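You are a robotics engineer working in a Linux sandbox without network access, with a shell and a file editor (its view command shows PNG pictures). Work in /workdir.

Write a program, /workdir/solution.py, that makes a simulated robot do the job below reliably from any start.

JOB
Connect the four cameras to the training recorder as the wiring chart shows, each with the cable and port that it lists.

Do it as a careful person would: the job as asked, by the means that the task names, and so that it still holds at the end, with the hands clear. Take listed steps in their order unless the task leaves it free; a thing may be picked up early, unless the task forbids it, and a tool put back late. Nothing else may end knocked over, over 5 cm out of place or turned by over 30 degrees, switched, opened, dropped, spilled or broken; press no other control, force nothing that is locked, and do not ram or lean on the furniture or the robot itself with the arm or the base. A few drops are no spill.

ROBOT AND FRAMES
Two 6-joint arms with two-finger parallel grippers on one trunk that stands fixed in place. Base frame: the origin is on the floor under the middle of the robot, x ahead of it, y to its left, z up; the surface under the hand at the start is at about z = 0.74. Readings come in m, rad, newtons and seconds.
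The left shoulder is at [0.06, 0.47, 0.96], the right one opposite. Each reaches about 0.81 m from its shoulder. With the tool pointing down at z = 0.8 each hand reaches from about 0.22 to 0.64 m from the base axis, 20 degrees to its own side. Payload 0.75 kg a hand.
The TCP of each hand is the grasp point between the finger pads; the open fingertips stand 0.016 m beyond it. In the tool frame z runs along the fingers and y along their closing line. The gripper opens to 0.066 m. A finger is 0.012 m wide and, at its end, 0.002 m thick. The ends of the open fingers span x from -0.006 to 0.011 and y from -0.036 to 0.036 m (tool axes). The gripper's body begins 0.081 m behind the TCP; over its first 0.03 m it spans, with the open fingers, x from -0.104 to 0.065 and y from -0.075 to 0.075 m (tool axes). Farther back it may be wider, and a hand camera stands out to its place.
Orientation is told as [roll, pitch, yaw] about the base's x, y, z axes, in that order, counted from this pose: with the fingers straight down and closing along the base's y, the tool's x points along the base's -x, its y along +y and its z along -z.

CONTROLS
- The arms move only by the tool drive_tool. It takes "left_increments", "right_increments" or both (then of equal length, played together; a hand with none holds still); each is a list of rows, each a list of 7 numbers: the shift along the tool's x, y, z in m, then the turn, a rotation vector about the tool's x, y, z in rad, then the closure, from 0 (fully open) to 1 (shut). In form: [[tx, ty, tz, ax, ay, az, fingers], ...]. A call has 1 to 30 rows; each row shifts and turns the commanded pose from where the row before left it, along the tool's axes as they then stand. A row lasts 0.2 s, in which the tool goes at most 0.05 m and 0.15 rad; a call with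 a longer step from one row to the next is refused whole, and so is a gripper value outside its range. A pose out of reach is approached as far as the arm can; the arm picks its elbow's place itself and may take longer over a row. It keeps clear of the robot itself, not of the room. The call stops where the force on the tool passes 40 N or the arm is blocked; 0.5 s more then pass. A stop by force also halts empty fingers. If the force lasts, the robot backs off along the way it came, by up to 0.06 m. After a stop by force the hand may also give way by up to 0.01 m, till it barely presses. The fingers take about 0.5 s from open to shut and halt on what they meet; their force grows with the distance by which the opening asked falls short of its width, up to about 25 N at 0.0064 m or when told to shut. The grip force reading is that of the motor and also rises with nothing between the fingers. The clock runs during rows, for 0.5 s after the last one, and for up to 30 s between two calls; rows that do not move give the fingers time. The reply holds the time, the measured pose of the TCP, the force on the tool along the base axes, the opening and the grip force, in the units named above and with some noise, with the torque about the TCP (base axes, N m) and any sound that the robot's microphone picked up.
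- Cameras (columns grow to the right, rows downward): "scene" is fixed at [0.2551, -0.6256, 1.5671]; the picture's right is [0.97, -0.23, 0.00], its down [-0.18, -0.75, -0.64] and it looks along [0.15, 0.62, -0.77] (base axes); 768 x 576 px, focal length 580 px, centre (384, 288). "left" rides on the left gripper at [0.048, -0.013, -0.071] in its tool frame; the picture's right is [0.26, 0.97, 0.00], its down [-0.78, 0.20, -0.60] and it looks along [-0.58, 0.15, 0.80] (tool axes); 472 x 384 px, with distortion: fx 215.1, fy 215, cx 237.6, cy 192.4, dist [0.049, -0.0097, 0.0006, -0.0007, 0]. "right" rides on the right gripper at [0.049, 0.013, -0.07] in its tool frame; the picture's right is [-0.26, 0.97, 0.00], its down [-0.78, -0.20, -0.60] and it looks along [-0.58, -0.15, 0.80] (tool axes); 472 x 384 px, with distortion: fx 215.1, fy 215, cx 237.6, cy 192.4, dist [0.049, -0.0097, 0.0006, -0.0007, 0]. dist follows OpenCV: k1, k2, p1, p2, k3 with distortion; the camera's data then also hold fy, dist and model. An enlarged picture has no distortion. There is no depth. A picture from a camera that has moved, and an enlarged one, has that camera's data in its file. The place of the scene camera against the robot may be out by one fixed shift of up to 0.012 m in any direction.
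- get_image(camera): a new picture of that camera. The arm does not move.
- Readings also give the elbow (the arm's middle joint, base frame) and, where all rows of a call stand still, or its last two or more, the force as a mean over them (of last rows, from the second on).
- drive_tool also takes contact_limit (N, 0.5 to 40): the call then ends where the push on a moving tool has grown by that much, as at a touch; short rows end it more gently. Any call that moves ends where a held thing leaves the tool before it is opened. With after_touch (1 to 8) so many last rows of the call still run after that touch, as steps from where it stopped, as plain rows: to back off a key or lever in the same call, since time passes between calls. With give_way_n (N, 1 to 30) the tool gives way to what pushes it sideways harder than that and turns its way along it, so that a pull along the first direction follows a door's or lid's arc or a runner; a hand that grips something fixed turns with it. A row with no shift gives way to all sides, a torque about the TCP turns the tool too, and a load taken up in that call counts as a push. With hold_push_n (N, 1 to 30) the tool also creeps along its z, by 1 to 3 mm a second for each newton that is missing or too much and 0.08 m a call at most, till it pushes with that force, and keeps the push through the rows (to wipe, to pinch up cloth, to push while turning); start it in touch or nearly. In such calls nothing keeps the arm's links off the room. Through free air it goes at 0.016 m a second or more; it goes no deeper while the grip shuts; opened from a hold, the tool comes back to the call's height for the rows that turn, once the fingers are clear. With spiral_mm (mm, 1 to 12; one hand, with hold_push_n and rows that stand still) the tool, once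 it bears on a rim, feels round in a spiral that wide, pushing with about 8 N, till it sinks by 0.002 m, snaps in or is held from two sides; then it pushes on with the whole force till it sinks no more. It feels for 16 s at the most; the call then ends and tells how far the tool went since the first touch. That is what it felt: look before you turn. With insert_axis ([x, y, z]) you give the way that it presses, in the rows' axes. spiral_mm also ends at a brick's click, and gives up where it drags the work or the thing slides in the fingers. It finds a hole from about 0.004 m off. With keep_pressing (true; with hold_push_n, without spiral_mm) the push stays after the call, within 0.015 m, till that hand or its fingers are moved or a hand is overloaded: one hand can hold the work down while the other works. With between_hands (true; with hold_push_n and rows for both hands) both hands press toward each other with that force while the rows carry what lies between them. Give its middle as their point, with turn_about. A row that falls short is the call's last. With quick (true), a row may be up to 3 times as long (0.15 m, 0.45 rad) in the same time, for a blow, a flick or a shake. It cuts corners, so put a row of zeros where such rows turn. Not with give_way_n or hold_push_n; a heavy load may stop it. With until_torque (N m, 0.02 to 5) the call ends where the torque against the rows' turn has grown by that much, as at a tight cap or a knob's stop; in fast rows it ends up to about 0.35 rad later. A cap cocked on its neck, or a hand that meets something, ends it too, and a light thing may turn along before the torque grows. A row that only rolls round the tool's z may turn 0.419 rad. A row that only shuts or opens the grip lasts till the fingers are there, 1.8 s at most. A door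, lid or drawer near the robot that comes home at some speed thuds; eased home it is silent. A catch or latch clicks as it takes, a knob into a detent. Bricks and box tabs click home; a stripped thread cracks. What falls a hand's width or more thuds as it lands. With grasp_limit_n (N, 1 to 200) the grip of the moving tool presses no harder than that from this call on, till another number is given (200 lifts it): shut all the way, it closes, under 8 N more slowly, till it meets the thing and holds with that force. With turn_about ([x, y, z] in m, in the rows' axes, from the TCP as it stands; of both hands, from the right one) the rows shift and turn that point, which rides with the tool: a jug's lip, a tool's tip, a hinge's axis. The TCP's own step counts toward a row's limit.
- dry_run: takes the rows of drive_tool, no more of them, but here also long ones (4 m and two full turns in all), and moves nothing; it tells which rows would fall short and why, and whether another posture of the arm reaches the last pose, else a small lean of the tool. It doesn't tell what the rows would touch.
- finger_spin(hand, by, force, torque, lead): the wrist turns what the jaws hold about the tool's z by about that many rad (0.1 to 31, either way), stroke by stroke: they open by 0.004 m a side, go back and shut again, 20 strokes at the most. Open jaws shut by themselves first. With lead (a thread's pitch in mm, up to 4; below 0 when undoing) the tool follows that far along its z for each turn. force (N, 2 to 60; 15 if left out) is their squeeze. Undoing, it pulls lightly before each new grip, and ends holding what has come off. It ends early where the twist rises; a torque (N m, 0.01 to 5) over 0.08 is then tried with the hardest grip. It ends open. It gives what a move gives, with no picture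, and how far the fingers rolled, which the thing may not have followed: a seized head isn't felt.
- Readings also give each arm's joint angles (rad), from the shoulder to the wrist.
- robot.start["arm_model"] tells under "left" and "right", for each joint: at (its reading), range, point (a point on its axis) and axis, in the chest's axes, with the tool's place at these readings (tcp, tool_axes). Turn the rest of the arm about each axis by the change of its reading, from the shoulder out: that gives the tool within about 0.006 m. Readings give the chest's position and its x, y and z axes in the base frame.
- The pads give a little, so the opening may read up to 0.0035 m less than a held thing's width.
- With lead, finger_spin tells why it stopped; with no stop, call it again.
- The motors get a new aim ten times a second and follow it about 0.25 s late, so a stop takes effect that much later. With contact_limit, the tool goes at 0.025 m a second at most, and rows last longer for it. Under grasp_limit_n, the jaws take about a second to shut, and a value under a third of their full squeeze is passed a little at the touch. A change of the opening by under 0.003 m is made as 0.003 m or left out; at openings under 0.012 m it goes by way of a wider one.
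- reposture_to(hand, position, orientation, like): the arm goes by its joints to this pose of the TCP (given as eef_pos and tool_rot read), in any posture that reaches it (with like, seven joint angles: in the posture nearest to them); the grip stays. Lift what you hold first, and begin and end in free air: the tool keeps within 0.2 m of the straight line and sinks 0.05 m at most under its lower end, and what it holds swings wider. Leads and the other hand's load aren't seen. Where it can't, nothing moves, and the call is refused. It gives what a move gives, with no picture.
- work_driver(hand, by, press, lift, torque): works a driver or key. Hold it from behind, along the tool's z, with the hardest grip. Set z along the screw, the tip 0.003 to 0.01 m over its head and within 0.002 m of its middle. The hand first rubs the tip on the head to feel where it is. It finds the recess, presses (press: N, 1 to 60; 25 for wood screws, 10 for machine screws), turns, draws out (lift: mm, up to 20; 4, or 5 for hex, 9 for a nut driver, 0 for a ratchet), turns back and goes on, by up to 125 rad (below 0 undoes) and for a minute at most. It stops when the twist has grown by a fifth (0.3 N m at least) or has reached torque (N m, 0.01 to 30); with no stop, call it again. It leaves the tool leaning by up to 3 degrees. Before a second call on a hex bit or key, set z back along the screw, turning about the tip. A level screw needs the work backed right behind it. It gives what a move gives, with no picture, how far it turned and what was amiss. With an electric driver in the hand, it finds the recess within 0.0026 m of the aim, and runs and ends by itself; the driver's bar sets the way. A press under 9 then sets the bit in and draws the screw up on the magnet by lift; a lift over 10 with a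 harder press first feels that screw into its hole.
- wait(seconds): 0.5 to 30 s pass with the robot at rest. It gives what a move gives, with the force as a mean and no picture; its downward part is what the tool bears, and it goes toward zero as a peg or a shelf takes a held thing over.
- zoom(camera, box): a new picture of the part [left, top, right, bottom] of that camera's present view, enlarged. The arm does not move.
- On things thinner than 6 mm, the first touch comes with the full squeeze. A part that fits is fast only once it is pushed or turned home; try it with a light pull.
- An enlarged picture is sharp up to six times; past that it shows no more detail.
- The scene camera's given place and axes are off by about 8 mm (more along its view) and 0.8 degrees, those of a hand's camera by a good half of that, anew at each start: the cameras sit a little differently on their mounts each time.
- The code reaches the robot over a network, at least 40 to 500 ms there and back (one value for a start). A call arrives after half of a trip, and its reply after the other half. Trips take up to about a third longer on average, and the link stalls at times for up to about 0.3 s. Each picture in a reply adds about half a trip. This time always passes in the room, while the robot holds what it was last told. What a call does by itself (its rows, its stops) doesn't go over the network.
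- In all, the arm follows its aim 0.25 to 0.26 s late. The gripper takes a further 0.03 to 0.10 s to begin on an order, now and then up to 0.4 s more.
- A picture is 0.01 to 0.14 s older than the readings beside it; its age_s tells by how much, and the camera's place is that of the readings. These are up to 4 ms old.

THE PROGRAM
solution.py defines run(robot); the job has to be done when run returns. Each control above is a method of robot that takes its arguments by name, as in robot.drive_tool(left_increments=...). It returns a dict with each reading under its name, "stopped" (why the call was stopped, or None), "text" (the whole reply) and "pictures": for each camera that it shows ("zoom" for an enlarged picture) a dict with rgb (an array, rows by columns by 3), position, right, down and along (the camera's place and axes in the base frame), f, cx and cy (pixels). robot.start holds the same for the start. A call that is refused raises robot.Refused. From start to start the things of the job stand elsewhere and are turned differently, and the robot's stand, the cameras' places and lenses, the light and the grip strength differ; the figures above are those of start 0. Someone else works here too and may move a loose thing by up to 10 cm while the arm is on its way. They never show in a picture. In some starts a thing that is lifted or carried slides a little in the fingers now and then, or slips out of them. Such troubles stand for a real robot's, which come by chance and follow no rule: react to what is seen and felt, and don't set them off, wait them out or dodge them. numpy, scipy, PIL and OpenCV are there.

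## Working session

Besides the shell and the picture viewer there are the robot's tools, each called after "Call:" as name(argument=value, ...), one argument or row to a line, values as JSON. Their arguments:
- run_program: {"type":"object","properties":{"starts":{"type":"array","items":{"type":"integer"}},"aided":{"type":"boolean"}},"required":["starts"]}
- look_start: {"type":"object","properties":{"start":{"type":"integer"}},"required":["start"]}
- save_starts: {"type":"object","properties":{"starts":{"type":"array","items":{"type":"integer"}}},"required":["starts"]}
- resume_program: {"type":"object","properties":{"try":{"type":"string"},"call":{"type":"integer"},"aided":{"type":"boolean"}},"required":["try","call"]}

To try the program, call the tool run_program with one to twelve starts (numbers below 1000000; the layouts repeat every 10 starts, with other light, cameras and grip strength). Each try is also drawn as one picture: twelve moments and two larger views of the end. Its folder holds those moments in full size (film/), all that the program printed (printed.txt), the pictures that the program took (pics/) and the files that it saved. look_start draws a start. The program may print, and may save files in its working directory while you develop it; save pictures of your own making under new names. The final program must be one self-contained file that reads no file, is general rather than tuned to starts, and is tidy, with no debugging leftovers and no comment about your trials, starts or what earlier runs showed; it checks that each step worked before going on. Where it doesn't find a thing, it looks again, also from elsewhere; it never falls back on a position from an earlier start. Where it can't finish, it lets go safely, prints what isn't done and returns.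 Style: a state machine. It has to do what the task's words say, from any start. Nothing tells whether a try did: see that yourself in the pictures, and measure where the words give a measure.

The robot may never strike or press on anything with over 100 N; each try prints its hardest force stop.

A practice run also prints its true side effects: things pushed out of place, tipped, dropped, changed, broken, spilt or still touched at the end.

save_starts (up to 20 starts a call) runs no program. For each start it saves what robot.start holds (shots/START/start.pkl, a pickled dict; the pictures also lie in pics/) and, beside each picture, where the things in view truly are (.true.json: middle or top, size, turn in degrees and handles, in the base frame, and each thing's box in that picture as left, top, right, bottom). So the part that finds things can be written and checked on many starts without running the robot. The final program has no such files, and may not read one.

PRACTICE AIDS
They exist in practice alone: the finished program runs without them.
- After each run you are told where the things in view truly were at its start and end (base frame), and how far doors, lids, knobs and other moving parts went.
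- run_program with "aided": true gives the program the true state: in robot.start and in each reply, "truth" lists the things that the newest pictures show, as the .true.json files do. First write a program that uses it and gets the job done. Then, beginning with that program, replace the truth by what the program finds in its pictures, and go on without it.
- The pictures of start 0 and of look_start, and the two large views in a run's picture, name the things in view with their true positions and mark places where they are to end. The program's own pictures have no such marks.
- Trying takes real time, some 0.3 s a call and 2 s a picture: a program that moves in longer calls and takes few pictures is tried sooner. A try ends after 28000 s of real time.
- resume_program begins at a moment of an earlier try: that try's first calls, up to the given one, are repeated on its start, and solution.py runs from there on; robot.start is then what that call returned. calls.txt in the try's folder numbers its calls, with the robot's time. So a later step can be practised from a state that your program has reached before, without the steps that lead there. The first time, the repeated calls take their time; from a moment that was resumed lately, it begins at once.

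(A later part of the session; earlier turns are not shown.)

```bash
cd /workdir && cat src/60_job.py
```

```text
# ---------------------------------------------------------------- the job

CABLE_COUNT = 4
MOST_PICKS = 60
CARRY_Z = TABLE_Z + 0.085
LOOKOUTS = ((0.49, 0.3), (0.49, 0.04), (0.49, -0.3), (0.49, -0.1), (0.52, 0.2), (0.53, 0.37),
            (0.52, -0.2), (0.53, -0.37), (0.55, 0.01))
WAGGING = (0.02, 0.045, 0, -0.045, -0.02, 0.02, 0.045, 0, -0.045, 0)


class Job:
    """The state machine: each state is a method that returns the next one, or None at the end."""

    def __init__(self, robot):
        readings = dict(robot.start)
        self.hands = [Hand(robot, side, readings) for side in ('left', 'right')]
        self.hand = self.hands[0]
        self.cables, self.sockets, self.sights, self.views = [], [], [], []
        self.lookouts = list(LOOKOUTS)
        self.pick = self.held = self.target = None
        self.picks_left, self.tries_left, self.face_depth = MOST_PICKS, 0, 0.0

    def run(self):
        state = self.calibrate
        while state:
            checkpoint(self, state)  #D
            state = state()

    # ------------------------------------------------------------ helpers

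    def park(self, hand):
        return hand.go(tool_pose([0.27, 0.4 * hand.sign, 1.08]))

    def use(self, hand):
        if hand is not self.hand:
            self.park(self.hand)
        self.hand = hand
        return hand

    def note_sockets(self, view, seen, shift, angle):
        """Add what a picture shows of the sockets, to within so much (m, rad), to what is known."""
        for socket, pose in seen.items():
            socket.pose = socket.pose or pose
            self.sights.append(Sight(self.hand, view, socket, pose, shift, angle))
        if seen:
            reconcile(self.hands, self.sights)
        for hand in self.hands:
            hand.obstacles = [STAND] + [box for socket in self.sockets if socket.pose for box in socket.boxes]

    @property
    def tip(self):
        """The held plug's tip in the socket's frame: depth, aside and up, in mm."""
        return (self.target.inverse @ self.hand.pose @ self.held)(NOSE_TIP) / MM

    def aimed(self, depth, aside, up):
        """The tool's pose that puts the tip there."""
        return at_socket(self.target, self.held, depth * MM, aside * MM, up * MM)

    def push(self, poses, inward, upward=0.0):
        """Follow the poses with the tip pushing (N); False if the arm was stopped."""
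        return self.hand.follow(poses, self.target.R @ [inward, 0, upward], self.held(NOSE_TIP), 0) is not None

    def shove(self, way, limit, done):
        """Wag the plug inward (way 1) or outward (-1) until done(), with more force, up to limit(), where it stalls."""
        force = 5
        for _ in range(20):
            if done() or force > limit():
                break
            depth, aside, up = self.tip
            self.push([self.aimed(depth + way * 0.45 * (k + 1), aside, up) @ Pose(R=turn(Z * wag * 0.6))
                       for k, wag in enumerate(WAGGING[:5] + (0,))], way * force)
            dbg('shove', way * force, np.round(self.tip, 1), np.round(self.target.step_to(self.hand.pose @ self.held)[3:] / DEG, 1), self.hand.readings[self.hand.side + '_ft_force'])  #D
            force += 1 if way * (self.tip[0] - depth) > 1.6 else 4
        self.hand.relax()
        return done()

    def well_held(self):
        """Whether the fingers hold the boot squarely by its sides, so that it can be plugged in."""
        offset = self.pick.grip.held.step_to(self.held)
        return (abs(self.hand.width - BOOT_WIDTH + MM) < 1.3 * MM and abs(offset[3]) < 5 * DEG and offset[2] > -4 * MM
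                and insertion_cost(self.hand, self.pick.socket, self.held) < np.inf)

    def fit_held(self, view, least_share, wide=False):
        """Measure how the plug sits between the fingers; True if it shows there."""
        model = plug_model(self.pick.cable, view.near_finger)
        starts = [np.zeros(6)]
        if wide:
            starts += [np.r_[x, 0, 0, 0, pitch, 0] for x in (-5 * MM, 0, 5 * MM) for pitch in (-0.25, 0, 0.25, 0.5)]
        fit = max((fit_edges(view, model, view.tool @ self.held.nudged(start), [3 * MM] * 3 + [0.08, 0.15, 0.08],
                             (14, 10, 7, 5, 3, 2, 2)) for start in starts), key=lambda fit: fit.count)
        dbg('held', fit.count, round(fit.share, 2), fmt(self.pick.grip.held.inverse @ view.tool.inverse @ fit.pose), 'w', self.hand.width)  #D
        shot(view, 'held', fit.pose)  #D
        if fit.share < 0.7 and not wide:
            return self.fit_held(view, least_share, True)
        if fit.share < least_share or fit.count < 40:
            return False
        self.held = view.tool.inverse @ fit.pose
        return True

    def fit_lying(self, shift, span):
        """Measure the plug below the hand, which may rest on other cables; the picture, or None if it does not show."""
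        pick = self.pick
        view = self.hand.look(pick.plug(BOOT_MIDDLE), 2.8)
        evidence, model, fits = plug_evidence(view, pick.cable, view.fingers), plug_model(pick.cable, view.fingers), []
        for rise, pitch in ((0, 0), (7, 0), (7, 0.25), (7, -0.25), (16, 0), (16, 0.3), (-7, 0)):
            middle = view.hit(view.project(pick.plug(BOOT_MIDDLE)), pick.plug.t + Z * rise * MM, Z)
            score, pose = best_heading(view, evidence, middle, pick.plug.heading + np.arange(-span, span + 1, 4) * DEG, shift)
            if score > 0.45:
                fits.append(fit_edges(view, model, pose @ pitched(pitch), [0.01] * 3 + [0.08, 0.08, 0.2], (10, 7, 5, 3, 2, 2)))
            if fits and fits[-1].share > 0.7:
                break
        fit = max(fits, key=lambda fit: fit.count, default=Fit(pick.plug))
        dbg('lying', round(score, 2), len(fits), fit.count, round(fit.share, 2), fmt(fit.pose))  #D
        shot(view, 'lying', fit.pose)  #D
        if fit.share < 0.35:
            return None
        flat = level(fit.pose(BOOT_MIDDLE), fit.pose.heading) @ Pose(-BOOT_MIDDLE)
        pick.plug = flat @ pitched(np.clip(-fit.pose.R[2, 0], -0.3, 0.3))
        if not can_take(self.hand, pick.plug, pick.grip):
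            pick.plug = flat
        return view

    # ------------------------------------------------------------ getting to know the place

    def calibrate(self):
        self.park(self.hands[1])
        for hand in self.hands:
            self.use(hand).open_to(FULL_OPENING)
            for x, y, z in ((0.33, 0.12, 0.93), (0.3, 0.25, 0.88), (0.33, 0.04, 0.88), (0.3, 0.4, 0.9)):
                if hand.go(tool_pose([x, y * hand.sign, z], 0, -12 * DEG)) and hand.calibrate():
                    break
            dbg('calibrated', hand.side, hand.offset * 1e3, hand.white)  #D
        return self.read_chart

    def read_chart(self):
        """Both hands look at the chart; its level bars also tell how each is twisted."""
        rows = []
        for hand in self.hands[::-1]:
            self.use(hand)
            for y, z in ((0, 0.995), (0, 0.95), (0, 1.05), (0.1, 1.0), (-0.1, 1.0), (0, 0.9), (0, 1.12)):
                if not hand.go(hand.vantage(np.array([0.7, y, z]), 0.48, 88 * DEG)):
                    continue
                seen, slants = chart_rows(hand.look(np.array([0.7, y, z - 0.04]), 1.5))
                rows += [row for row in seen if all(abs(wrap(row[1] - known[1])) > 10 * DEG for known in rows)]
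                dbg('chart', hand.side, np.array([row[1] for row in seen]) / DEG, np.array(slants) / DEG)  #D
                if len(slants) > 1:
                    tool, J = hand.chain.forward(hand.joints)
                    hand.bias[5] -= np.median(slants) * (J[3:, 5] @ tool.R[:, 2])
                    if len(rows) >= CABLE_COUNT:
                        break
        self.cables = [Cable(row, [other[1] for other in rows]) for row in rows]
        self.sockets = [socket for cable in self.cables for socket in cable.sockets]
        return self.find_devices if len(rows) > 1 else self.finish

    def find_devices(self):
        """Look along the bench until every socket has shown."""
        while self.lookouts and not all(socket.pose for socket in self.sockets):
            point = np.array([*self.lookouts.pop(0), SOCKET_Z + 0.01])
            hand = self.use(self.hands[int(point[1] < 0)])
            if not hand.go(hand.vantage(point, 0.34, 57 * DEG)):
                continue
            for aside in (Y * 0.08, -Y * 0.08):
                view = hand.look(point + aside, 2.4)
                faces = [Pose(point + aside + X * depth) for depth in (-0.05, 0, 0.05)]
                seen = identify_sockets(view, self.sockets, faces, (0.16, 0.05))
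                dbg('far', point[1], [socket.name for socket in seen])  #D
                self.note_sockets(view, seen, 12 * MM, 4 * DEG)
        return self.measure_sockets

    def measure_sockets(self):
        """Each hand looks closely, from two sides, at the cameras' sockets and the recorder's ports on its side."""
        wanted = [socket for socket in self.sockets if socket.pose and not socket.measured]
        for hand in self.hands[::-1]:
            looked = set()
            for socket in sorted(wanted, key=lambda s: -s.pose.t[1] * hand.sign):
                for wish in (20, -20) if socket.pose.t[1] * hand.sign > -0.1 else ():
                    for pose in islice(hand.close_vantages(socket.pose.t, wish * hand.sign), 0, 9, 3):
                        if (socket, wish) in looked or not self.use(hand).go(pose):
                            continue
                        view = hand.look(socket.pose(Z * (-0.008 if socket.framed else 0.012)), 2.3)
                        seen = identify_sockets(view, self.sockets, [socket.pose], (0.06, 0.035))
                        dbg('near', hand.side, [(s.name, fmt(p)) for s, p in seen.items()])  #D
                        self.note_sockets(view, seen, 0.7 * MM, 0.6 * DEG)
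                        for other in seen:
                            other.measured = True
                            looked.add((other, wish))
        dbg('sockets', [(s.name, fmt(s.pose)) for s in self.sockets if s.pose])  #D
        for socket in self.sockets:
            socket.pose = socket.pose if socket.measured else None
        self.sights = [sight for sight in self.sights if sight.socket.measured]
        return self.find_devices if self.lookouts and not all(s.measured for s in self.sockets) else self.survey

    # ------------------------------------------------------------ fetching a plug

    def survey(self):
        """Look over the bench and choose the next plug."""
        cables = [cable for cable in self.cables if cable.open_sockets]
        if self.hand.readings['time_s'] > globals().get('TIME_CAP', 1400): return self.finish  #D
        if not cables or self.picks_left <= 0:
            return self.inspect
        self.picks_left -= 1
        middle = np.mean([socket.pose.t[0] for socket in self.sockets if socket.pose]) - 0.17
        own = self.hand.sign
        self.views, picks = [], []
        for x, y in ((0, 0.11 * own), (0, -0.11 * own), (0, 0.34 * own), (0, 0.55 * own), (0, -0.34 * own),
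                     (0, -0.55 * own), (-0.1, 0), (0.1, 0), (-0.1, 0.25), (0.1, 0.25), (-0.1, -0.25), (0.1, -0.25)):
            hand = self.use(self.hands[int(y < 0)] if abs(y) > 0.2 else self.hand)
            point = np.array([middle + x, y, TABLE_Z])
            lean = np.arctan2(max(0.08 - y * hand.sign, -0.02), 0.4)
            hand.open_to(FULL_OPENING, 0)
            if not hand.go(hand.vantage(point - Y * hand.sign * 0.05, 0.42, 10 * DEG, 0, lean + 7 * DEG)):
                continue
            self.views.append(hand.look(point + X * 0.03, 2.0))
            sightings = [plug for cable in cables for plug in loose_plugs(self.views[-1], cable)]
            dbg('survey', hand.side, y, [(s.cable.name, round(s.score, 2), *np.round(s.pose.t[:2], 3), round(s.pose.heading / DEG)) for s in sightings])  #D
            shot(self.views[-1], 'survey', *[s.pose for s in sightings])  #D
            picks += [pick for sighting in sightings for pick in plan_picks(sighting, self.hands)]
            unseen = [cable for cable in cables if cable.begun and all(pick.cable is not cable for pick in picks)]
            if len(self.views) > 1 and picks and not unseen:
                break
        else:
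            for cable in cables:
                cable.begun = False
        if not picks:
            self.picks_left -= 10
            return self.survey
        self.pick = min(picks, key=lambda pick: pick.cost)
        self.tries_left = 3
        return self.tug if self.pick.tail else self.approach

    def approach(self):
        """Hover over the plug, and plan again from the closer view."""
        pick, hand = self.pick, self.use(self.pick.hand)
        say('pick', pick.socket.name, hand.side, pick.grip.name, 'direct' if pick.direct else f'relay{pick.tail}', np.round(pick.plug.t[:2], 3), round(pick.plug.heading / DEG), round(pick.cost, 1))  #D
        hand.open_to(FULL_OPENING, 0)
        if not hand.go(pick.hover):
            return self.let_go
        view = hand.look(pick.plug(BOOT_MIDDLE), 1.7)
        sightings = [s for s in loose_plugs(view, pick.cable) if np.linalg.norm(s.pose.t - pick.plug.t) < 0.12]
        shot(view, 'hover', *[s.pose for s in sightings])  #D
        picks = [other for sighting in sightings for other in plan_picks(sighting, self.hands)]
        if not picks:
            return self.let_go
        self.pick = min(picks, key=lambda other: other.cost + 1.5 * (other.hand is not hand)
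                        + 3 * (other.socket is not pick.socket))
        self.views.append(view)
        self.tries_left -= 1
        shift, angle = pick.hover.distance(self.pick.hover)
        if self.pick.tail:
            return self.tug
        if self.pick.hand is not hand or ((angle > 0.6 or shift > 0.06) and self.tries_left > 0):
            return self.approach if self.tries_left >= 0 else self.let_go
        return self.grasp

    def tug(self):
        """Pinch the cable behind a plug that cannot be taken itself, and draw the plug out along it."""
        pick, hand = self.pick, self.use(self.pick.hand)
        say('tug', pick.socket.name, hand.side, pick.tail, pick.grip.name, np.round(pick.plug.t[:2], 3), fmt(pick.spot), round(pick.cost, 1))  #D
        spot, grip = pick.spot @ Pose(BOOT_MIDDLE), Pose(-BOOT_MIDDLE) @ pick.grip.placed(0.02)
        for height, reach in ((0.05, 0.015), (0.018, 0.007)):
            hand.open_to(0.02 if height < 0.03 else FULL_OPENING, 0)
            if not hand.go((spot @ grip).shifted(Z * height)):
                return self.let_go
            view = hand.look(spot.t, 2.4)
            spot = find_cable(view, pick.cable, spot, reach)
            shot(view, 'tug', *[spot @ Pose(-BOOT_MIDDLE)] if spot else [])  #D
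            if spot is None:
                return self.let_go
        tool = spot @ grip
        hand.place(tool.shifted(Z * 0.011), 1.5 * MM, 2)
        hand.place(tool.shifted(-Z * 2 * MM), 2 * MM, 2)
        hand.open_to(0, 5)
        dbg('tug width', hand.width, np.round(hand.pose.step_to(tool) * 1e3, 1))  #D
        if not 1.5 * MM < hand.width < 9 * MM:
            return self.let_go
        self.held = tool.inverse @ spot @ Pose(X * (BOOT_LENGTH + CONE_LENGTH + pick.tail * 0.01))
        way = [tool.shifted(Z * 0.008 - spot.R[:, 0] * back) for back in np.arange(0, 0.081, 0.01)]
        hand.move(list(takewhile(hand.can, way)) or way[:1])
        pick.plug = level((hand.pose @ self.held).t, spot.heading)
        return self.lay_down

    def grasp(self):
        """Come down on the plug in steps, measuring it anew, and pinch it."""
        pick, hand, grip = self.pick, self.hand, self.pick.grip
        dbg('grasp', pick.socket.name, grip.name, pick.direct, fmt(pick.plug))  #D
        if not hand.go(backed(pick.plug @ grip.tool, 0.045)):
            return self.let_go
        view = self.fit_lying(0.015, 12)
        if view is None:
            return self.let_go
        covered, opening, back = grip.fitted(view, other_things(view, pick.cable, pick.plug), pick.plug)
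        tool = grip.placed(opening, back)
        dbg('opening', opening, back, covered)  #D
        hand.open_to(opening, 0)
        if not hand.glide((pick.plug @ tool).shifted(Z * 0.014)) or self.fit_lying(5 * MM, 4) is None:
            return self.let_go
        hand.place((pick.plug @ tool).shifted(Z * 0.011), 1.5 * MM, 2)
        hand.place(pick.plug @ tool, 1.5 * MM, 2)
        dbg('down', np.round(hand.pose.step_to(pick.plug @ tool) * 1e3, 1))  #D
        if hand.pose.distance(pick.plug @ tool)[0] > 5 * MM:
            return self.let_go
        hand.open_to(0, 5)
        self.held = grip.held @ Pose(X * back)
        return self.lift

    def lift(self):
        hand = self.hand
        dbg('width', hand.width)  #D
        if hand.width < 7 * MM:
            return self.let_go
        self.pick.cable.begun = True
        hand.glide(hand.pose.shifted(Z * 0.025))
        seen = self.fit_held(hand.look((hand.pose @ self.held)(-X * 8 * MM), 4), 0.45)
        self.tries_left = 4
        return self.carry if seen and self.pick.direct and self.well_held() else self.lay_down

    def lay_down(self):
        """Put the plug where it is easier to take, for this hand or the other."""
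        hand = self.hand
        self.pick.cable.relays += 1
        place = resting_place(self.pick, self.held, self.hands, self.views)
        say('lay down', 'back' if place is self.pick.plug else '', fmt(place))  #D
        tool = place @ self.held.inverse
        if hand.go(tool.shifted(Z * 0.02), CARRY_Z - 0.02):
            hand.glide(tool.shifted(Z * MM), 6 * MM)
        return self.let_go

    def give_up(self):
        """This hand does not get the plug in as it holds it now."""
        say('give up')  #D
        self.pick.socket.setbacks[self.hand.side] += 1
        return self.lay_down

    def let_go(self):
        """Leave the plug; a way that has left it where it was will not be the first choice again."""
        hand = self.hand
        say('let go')  #D
        self.pick.cable.tried.append((self.pick.origin, self.pick.tail))
        if hand.width < 0.022:
            hand.open_to(0.018)
            hand.open_to(0.024)
        hand.glide(hand.pose.shifted(Z * 0.02))
        hand.glide(backed(hand.pose, 0.03), 0.02)
        return self.survey

    # ------------------------------------------------------------ plugging in

    def carry(self):
        hand = self.hand
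        self.target = self.pick.socket.pose
        if hand.go(at_socket(self.target, self.held, -0.04, 0, 0.01), CARRY_Z):
            return self.align
        return self.give_up

    def align(self):
        """Close in on the socket, low and a little to its side so that the camera sees both it and the plug."""
        hand, socket = self.hand, self.pick.socket
        self.tries_left -= 1
        for gap, aside in ((26, 6), (11, 4)):
            if not hand.glide(self.aimed(-gap, -aside * hand.sign, -3)):
                return self.give_up
            view = hand.look(((hand.pose @ self.held).t + self.target.t) / 2, 3.4)
            if hand.width < 7 * MM:
                return self.let_go
            if gap > 20 and not (self.fit_held(view, 0.6) and self.well_held()):
                return self.give_up
            plug = view.tool @ self.held
            hidden = view.fingers | grow(view.mask(plug(NOSE), plug(BOOT)) | view.coloured & (view.saturation > 0.3), 3)
            places = match_sockets(view, self.target, socket.framed, hidden, [(gap / 2 + 2) * MM] * 2)
            fit = fit_edges(view, socket_model(socket.framed, hidden), places[0][1],
                            [8 * MM] * 3 + [0.015] * 3, (6, 4, 3, 2)) if places else Fit(self.target)
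            dbg('socket', places and round(places[0][0], 2), fit.count, round(fit.share, 2), fmt(fit.pose), 'tip', np.round((fit.pose.inverse @ plug)(NOSE_TIP) * 1e3, 1))  #D
            shot(view, 'align', plug, socket=fit.pose)  #D
            if fit.share > 0.6:
                self.note_sockets(view, {socket: fit.pose}, 0.4 * MM, 10 * DEG)
                self.target = Pose(self.sights[-1].pose.t, socket.pose.R)
            elif gap > 20:
                return self.align if self.tries_left > 0 else self.give_up
        return self.enter

    def enter(self):
        """Touch the face just above the socket, and wag the tip down over it until it slips in."""
        hand = self.hand
        hand.heard, self.face_depth = '', 0.0
        hand.move([self.aimed(-8, 0, 6.5), self.aimed(-5.5, 0, 5.5), self.aimed(-3, 0, 4.5)])
        trace = [self.tip]  #D
        if hand.follow([self.aimed(-0.5, 0, 4), self.aimed(1.2, 0, 3.5)], rest=0) is None:
            return self.withdraw
        trace += [self.tip]  #D
        self.push([self.aimed(1.2, 0, 3.5)], 2.5)
        trace += [self.tip]  #D
        self.face_depth = np.clip(self.tip[0], -1.5, 2.8)
        for goal in (-0.3, -0.3, -1.3, 1.2):
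            depth, aside, up = self.tip
            if depth > self.face_depth + (1.8 if up < 2.5 else 4):
                break
            self.push([self.aimed(self.face_depth + 1.2 * share, aside * (1 - share), up + (goal - up) * share)
                       @ Pose(R=turn(Z * wag)) for share, wag in zip(np.linspace(0.1, 1, 10), WAGGING)],
                      2.5, np.clip(goal - up, -0.5, 0.5))
            trace += [self.tip]  #D
        dbg('enter', *np.round(trace, 1))  #D
        return self.seat

    def seat(self):
        """Push straight on until the latch is heard; hard only where the plug is well in."""
        home = self.shove(1, lambda: np.clip(3 * (self.tip[0] - self.face_depth), 8, 30) * (self.tip[0] < 24),
                          lambda: 'snap' in self.hand.heard or 'click' in self.hand.heard)
        if home:
            depth, aside, up = self.tip
            self.push([self.aimed(depth + step, aside, up) for step in (1, 2)], 8)
            dbg('pressed', np.round(self.tip, 1))  #D
            self.hand.relax()
        return self.release if home else self.withdraw

    def withdraw(self):
        """Draw the plug back for another try."""
        hand = self.hand
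        say('not home', np.round(self.tip, 1))  #D
        shot(hand.look(self.target.t, 4), 'stuck', hand.pose @ self.held, socket=self.target)  #D
        if not self.shove(-1, lambda: 30, lambda: self.tip[0] < self.face_depth + 2):
            self.tries_left -= 1
            return self.seat if self.tries_left > 0 else self.let_go
        hand.follow(hand.pose.line_to(self.aimed(-12, *self.tip[1:]), 4 * MM, 0.1))
        return self.align if self.tries_left > 0 else self.give_up

    def release(self):
        hand, socket = self.hand, self.pick.socket
        say('home', socket.name, np.round(self.tip, 1), 'face', round(self.face_depth, 1))  #D
        socket.filled, socket.cable.relays = True, 0
        hand.open_to(0.024)
        hand.follow(hand.pose.line_to(backed(hand.pose, 0.03), 0.01, 0.1) + [backed(hand.pose, 0.05), backed(hand.pose, 0.07)])
        return self.survey

    # ------------------------------------------------------------ ending

    def inspect(self):
        """See that every plug is still in its socket."""
        unchecked = [socket for socket in self.sockets if socket.filled]
        for socket in sorted(unchecked, key=lambda s: -s.pose.t[1] * self.hand.sign):
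            hand = self.hands[int(socket.pose.t[1] < 0)]
            for pose in islice(hand.close_vantages(socket.pose.t), 0, 12, 3):
                if socket in unchecked and self.use(hand).go(pose):
                    hand.open_to(FULL_OPENING)
                    view = hand.look(socket.pose(BOOT_MIDDLE), 2.0)
                    shot(view, 'inspect', socket.pose)  #D
                    unchecked = [other for other in unchecked if not shows_plug(view, other)]
        for socket in unchecked:
            say('unplugged', socket.name)  #D
            socket.filled = False
        return self.survey if unchecked and self.picks_left > 0 else self.finish

    def finish(self):
        for hand in self.hands:
            self.park(hand)
        if len(self.cables) < CABLE_COUNT:
            print(f'Not done: only {len(self.cables)} rows of the chart could be read.')
        for socket in self.sockets:
            if not socket.filled:
                print(f'Not done: {socket.name} is not connected.')


def run(robot):
    Job(robot).run()
```

```bash
cd /workdir && cat src/10_geometry.py src/20_arm.py
```

```text
"""Wire the cameras to the recorder as the wall chart shows."""
from itertools import islice, product, takewhile

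import cv2
import numpy as np
from scipy.linalg import block_diag
from scipy.ndimage import gaussian_filter1d, map_coordinates
from scipy.spatial import cKDTree
from scipy.spatial.transform import Rotation

MM = 1e-3
DEG = np.pi / 180
X, Y, Z = np.eye(3)
TABLE_Z = 0.74
FINGERS_DOWN = np.diag([-1.0, 1.0, -1.0])


# ---------------------------------------------------------------- geometry

def turn(vector):
    return cv2.Rodrigues(np.asarray(vector, float))[0]


def turn_vector(matrix):
    return Rotation.from_matrix(matrix).as_rotvec()


def unit(vectors):
    return vectors / (np.linalg.norm(vectors, axis=-1, keepdims=True) + 1e-12)


def wrap(angle):
    return (angle + np.pi) % (2 * np.pi) - np.pi


def orthonormal(matrix):
    u, _, vt = np.linalg.svd(matrix)
    return u @ vt


class Pose:
    """A place t with axes R."""

    def __init__(self, t=(0, 0, 0), R=np.eye(3)):
        self.t, self.R = np.array(t, float), np.array(R, float)

    def __matmul__(self, other):
        return Pose(self.R @ other.t + self.t, self.R @ other.R)

    def __call__(self, points):
        return np.asarray(points) @ self.R.T + self.t

    @property
    def inverse(self):
        return Pose(-self.R.T @ self.t, self.R.T)

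    @property
    def heading(self):
        return np.arctan2(self.R[1, 0], self.R[0, 0])

    def shifted(self, offset):
        return Pose(self.t + offset, self.R)

    def nudged(self, step):
        """Shift by step[:3] and turn by step[3:], both in the pose's own axes."""
        return self @ Pose(step[:3], turn(step[3:]))

    def step_to(self, other):
        return np.r_[self.R.T @ (other.t - self.t), turn_vector(self.R.T @ other.R)]

    def distance(self, other):
        step = self.step_to(other)
        return np.linalg.norm(step[:3]), np.linalg.norm(step[3:])

    def line_to(self, other, stride, swing):
        """Poses along the straight way to other, which is the last of them."""
        length, angle = self.distance(other)
        count = max(1, int(np.ceil(max(length / stride, angle / swing))))
        step = self.step_to(other)
        return [self.nudged(step * (i + 1) / count) for i in range(count)]


def level(point, heading):
    return Pose(point, turn(Z * heading))


def tool_pose(point, heading=0.0, tilt=0.0):
    """The tool facing along heading, its fingers tilted forward from straight down."""
    return Pose(point, turn(Z * heading) @ turn(-Y * tilt) @ FINGERS_DOWN)


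# ---------------------------------------------------------------- arms

FULL_OPENING = 0.066
JOINTS = [0, 1, 3, 4, 5, 6]
UPPER_ARM, UPPER_ARM_LEAN, FOREARM, WRIST_TO_TCP = 0.3059, 0.196, 0.3, 0.1997
LONGEST_REACH = 0.597
JOINT_STIFFNESS = np.array([172, 200, 270, 50, 100, 42])


class Chain:
    """Kinematics of one arm."""

    def __init__(self, model, chest):
        self.zero = np.array(model['at'])[JOINTS]
        self.limits = np.array(model['range'])[JOINTS]
        self.points = chest(np.array(model['point'])[JOINTS])
        self.axes = unit(np.array(model['axis'])[JOINTS] @ chest.R.T)
        self.tool = chest @ Pose(model['tcp'], orthonormal(np.array(model['tool_axes']).T))
        self.shoulder = self.points[1]

    def forward(self, q):
        """The tool's pose and its Jacobian."""
        R, t, axes, points = np.eye(3), np.zeros(3), [], []
        for axis, point, angle in zip(self.axes, self.points, q - self.zero):
            axes.append(R @ axis)
            points.append(R @ point + t)
            joint = turn(axis * angle)
            t, R = t + R @ (point - joint @ point), R @ joint
        tool = Pose(t, R) @ self.tool
        return tool, np.vstack([np.cross(axes, tool.t - np.array(points)).T, np.transpose(axes)])

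    def solve(self, pose, q):
        """The joint angles near q that give the pose, or None."""
        for _ in range(30):
            tool, J = self.forward(q)
            error = np.r_[pose.t - tool.t, turn_vector(pose.R @ tool.R.T)]
            if np.abs(error).max() < 1e-5:
                return q
            step = np.linalg.solve(J.T @ J + 1e-6 * np.eye(6), J.T @ error)
            q = q + step * min(1.0, 0.4 / np.abs(step).max())
        return None

    def posture(self, pose, spare=0.0):
        """The elbow-up joint angles for the pose, or None if it is out of easy reach or needs the wrist nearly straight."""
        x, y, z = pose(-Z * WRIST_TO_TCP) - self.shoulder
        length, azimuth, slope = np.linalg.norm([x, y, z]), np.arctan2(y, x), np.arctan2(np.hypot(x, y), z)
        if length > LONGEST_REACH - spare or np.hypot(x, y) < 0.12:
            return None
        upper = slope - np.arccos((UPPER_ARM ** 2 + length ** 2 - FOREARM ** 2) / (2 * UPPER_ARM * length))
        fore = slope + np.arccos((FOREARM ** 2 + length ** 2 - UPPER_ARM ** 2) / (2 * FOREARM * length))
        R, way = (turn(Z * azimuth) @ turn(Y * fore)).T @ pose.R, np.sign(self.axes[0, 2])
        q = np.array([way * azimuth, upper - UPPER_ARM_LEAN, fore - upper + UPPER_ARM_LEAN,
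                      way * np.arctan2(R[1, 2], R[0, 2]), np.arccos(np.clip(R[2, 2], -1, 1)),
                      way * np.arctan2(R[2, 1], -R[2, 0])])
        room = np.minimum(q - self.limits[:, 0], self.limits[:, 1] - q).min()
        return q if room > 0.05 + 10 * spare and q[4] > 0.08 and abs(q[3]) < 1.6 + 0.8 * q[4] else None

    def track(self, q, poses):
        """The joint angles from q on through the poses, or None."""
        path = [q]
        for pose in poses:
            path.append(self.solve(pose, path[-1]))
            if path[-1] is None:
                return None

    def swing(self, start, goal):
        """The tool's poses while all joints turn evenly from start to goal."""
        poses = [self.forward(q)[0] for q in np.linspace(start, goal, 7)]
        length, angle = 6 * np.max([a.distance(b) for a, b in zip(poses, poses[1:])], 0)
        count = int(max(length / 0.04, angle / 0.13, np.abs(goal - start).max() / 0.15)) + 1
        return [self.forward(q)[0] for q in np.linspace(start, goal, count + 1)[1:]]


class Arm:
    """One arm with its gripper. Its joints are soft and stick within a band around their aim,
    so a fine move leads each joint by the edge of that band, and by more where it has to push.
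    The joints really stand at their readings plus bias; the aim is told in terms of the readings."""

    def __init__(self, robot, side, readings):
        self.robot, self.side, self.readings = robot, side, readings
        self.sign = 1 if side == 'left' else -1
        chest = Pose(readings['chest position'], np.array(readings['chest axes']).T)
        self.chain = Chain(readings['arm_model'][side], chest)
        self.aim, self.bias = self.read_pose, np.zeros(6)
        self.closure = float(np.clip(1 - self.width / FULL_OPENING, 0, 1))
        self.upper_edge = np.array([3, 5, 7, 3, 0, 2]) * 1e-3
        self.shoulder_play = 0.074
        self.strain, self.heard = np.zeros(6), ''

    @property
    def read_pose(self):
        R = Rotation.from_euler('xyz', self.readings[self.side + '_tool_rot']).as_matrix()
        return Pose(self.readings[self.side + '_eef_pos'], R @ FINGERS_DOWN)

    def angles_for(self, read_pose):
        """The joints' readings that go with a pose near the present one."""
        rough = np.array(self.readings[self.side + '_joint angles'])[JOINTS]
        fine = self.chain.solve(read_pose, rough)
        return rough if fine is None else fine

    @property
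    def joints(self):
        return self.angles_for(self.read_pose) + self.bias

    @property
    def pose(self):
        return self.chain.forward(self.joints)[0]

    @property
    def width(self):
        return self.readings[self.side + '_width']

    @property
    def lead(self):
        """How far each joint's aim is ahead of the joint."""
        return self.angles_for(self.aim) - self.angles_for(self.read_pose)

    def lever(self, q):
        return max(0.25, abs(self.chain.forward(q)[1][2, 1]))

    def band(self, q):
        """The width of each joint's band; the shoulder's grows with the arm's weight on it."""
        return np.array([0.005, self.shoulder_play * self.lever(q), 0.011, 0.004, 0.005, 0.004])

    def aim_for(self, q):
        return self.chain.forward(q - self.bias + self.strain)[0]

    def drive(self, aims, rest=0):
        """Pass through the aims, then rest for some rows; True if nothing stopped the arm."""
        aims = [pose for a, b in zip([self.aim] + aims, aims) for pose in a.line_to(b, 0.045, 0.14)]
        aims += (aims[-1:] or [self.aim]) * rest
        for first in range(0, len(aims), 30):
            rows = []
            for aim in aims[first:first + 30]:
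                step = np.round(self.aim.step_to(aim), 4)
                rows.append([*map(float, step), self.closure])
                self.aim = self.aim.nudged(step)
            reply = self.robot.drive_tool(**{self.side + '_increments': rows})
            self.readings.update(reply)
            self.heard += reply.get('heard') or ''
            if reply['stopped'] or 'out of reach' in reply['text'] or self.aim.distance(self.read_pose)[0] > 0.06:
                self.aim, self.strain = self.read_pose, np.zeros(6)
                return False
        return True

    def open_to(self, width, rest=3):
        self.closure = round(float(np.clip(1 - width / FULL_OPENING, 0, 1)), 3)
        self.drive([], rest)

    def relax(self):
        """Stop pushing: aim each joint at the middle of its band."""
        q, self.strain = self.joints, np.zeros(6)
        self.drive([self.aim_for(q + self.upper_edge - self.band(q) / 2)], 1)

    def follow(self, poses, force=np.zeros(3), at=np.zeros(3), rest=1):
        """Pass through the poses, pushing with a force at a point of the tool.
        Gives the joints' planned path, or None if the arm was stopped."""
        path, aims = self.chain.track(self.joints, poses), []
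        if path is None:
            return None
        lead = np.clip(self.lead - self.strain, self.upper_edge - self.band(path[0]), self.upper_edge)
        tool, J = self.chain.forward(path[0])
        self.strain = J.T @ np.r_[force, np.cross(tool.R @ at, force)] / JOINT_STIFFNESS
        for step, q in zip(np.diff(path, axis=0), path[1:]):
            before, lead = lead, np.where(np.abs(step) > 2e-4, self.upper_edge - (step < 0) * self.band(q), lead)
            if not aims and np.abs(lead - before).max() > 0.02:
                aims.append(self.aim_for(path[0] + lead))
            aims.append(self.aim_for(q + lead))
        return path if self.drive(aims, rest) else None

    def move(self, poses):
        """Follow the poses through free air, and learn from where the joints come to rest."""
        path = self.follow(poses)
        if path is not None:
            self.learn_band(path)
        return path is not None

    def glide(self, goal, stride=0.012):
        return self.move(self.pose.line_to(goal, stride, 0.08))

    def learn_band(self, path):
        """A joint that has surely moved one way at last rests at that edge of its band."""
        q, lead, steps = self.joints, self.lead, np.diff(path, axis=0)
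        way, band = np.sign(steps[-1]), self.band(q)
        onward = np.cumprod(steps[::-1] * way > -2e-4, axis=0)
        run = (steps[::-1] * way * onward).sum(0)
        sure = (run > 0.004 + band / 3) | (onward[-1] > 0) & (run > 1e-3) & ((q - path[0]) * way > 2e-3)
        edge = np.where(sure, lead + (way < 0) * band, np.clip(self.upper_edge, lead, lead + band))
        if sure[1] and way[1] < 0:
            self.shoulder_play = np.clip(self.shoulder_play - 0.6 * (edge - self.upper_edge)[1] / self.lever(q), 0.03, 0.13)
            edge[1] = self.upper_edge[1]
        self.upper_edge = np.clip(self.upper_edge + 0.75 * (edge - self.upper_edge), -0.05, 0.05)

    def place(self, goal, tolerance=1.2 * MM, tries=3):
        """Bring the tool's reading close to the goal; False if something stops it."""
        for _ in range(tries):
            if not self.glide(goal):
                return False
            length, angle = self.pose.distance(goal)
            if length < tolerance and angle < tolerance * 20:
                break
        return True


# ---------------------------------------------------------------- keeping clear

def lattice(xs, ys, zs):
    return np.stack(np.meshgrid(xs, ys, zs), -1).reshape(-1, 3)


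GRIPPER = np.vstack([
    lattice([-30, 30], np.linspace(-75, 75, 7), [-75, -110]),
    lattice([-95], [-28, 0, 28], [-105]), lattice([-105], [-28, 0, 28], [-130]), lattice([-62], [-20, 20], [-90]),
    lattice([65], [-25, 0, 25], [-68, -92]), lattice([-42, 42], [-42, 0, 42], [-150, -200, -240]),
    lattice([-2, 8], [-14, 14], [16]), lattice([-11, 14], [-26, 26], [-12]), lattice([-20, 20], [-38, 38], [-40])]) * MM
STAND = (Pose(), [-1, -1, 0], [0.168, 1, 0.89])


def clearance(boxes, points):
    """How far the points stay out of the boxes, each given by a pose and two corners."""
    gaps = []
    for pose, low, high in boxes:
        local = (points - pose.t) @ pose.R
        gaps.append(np.maximum(low - local, local - high).max(1).min())
    return min(gaps)
```

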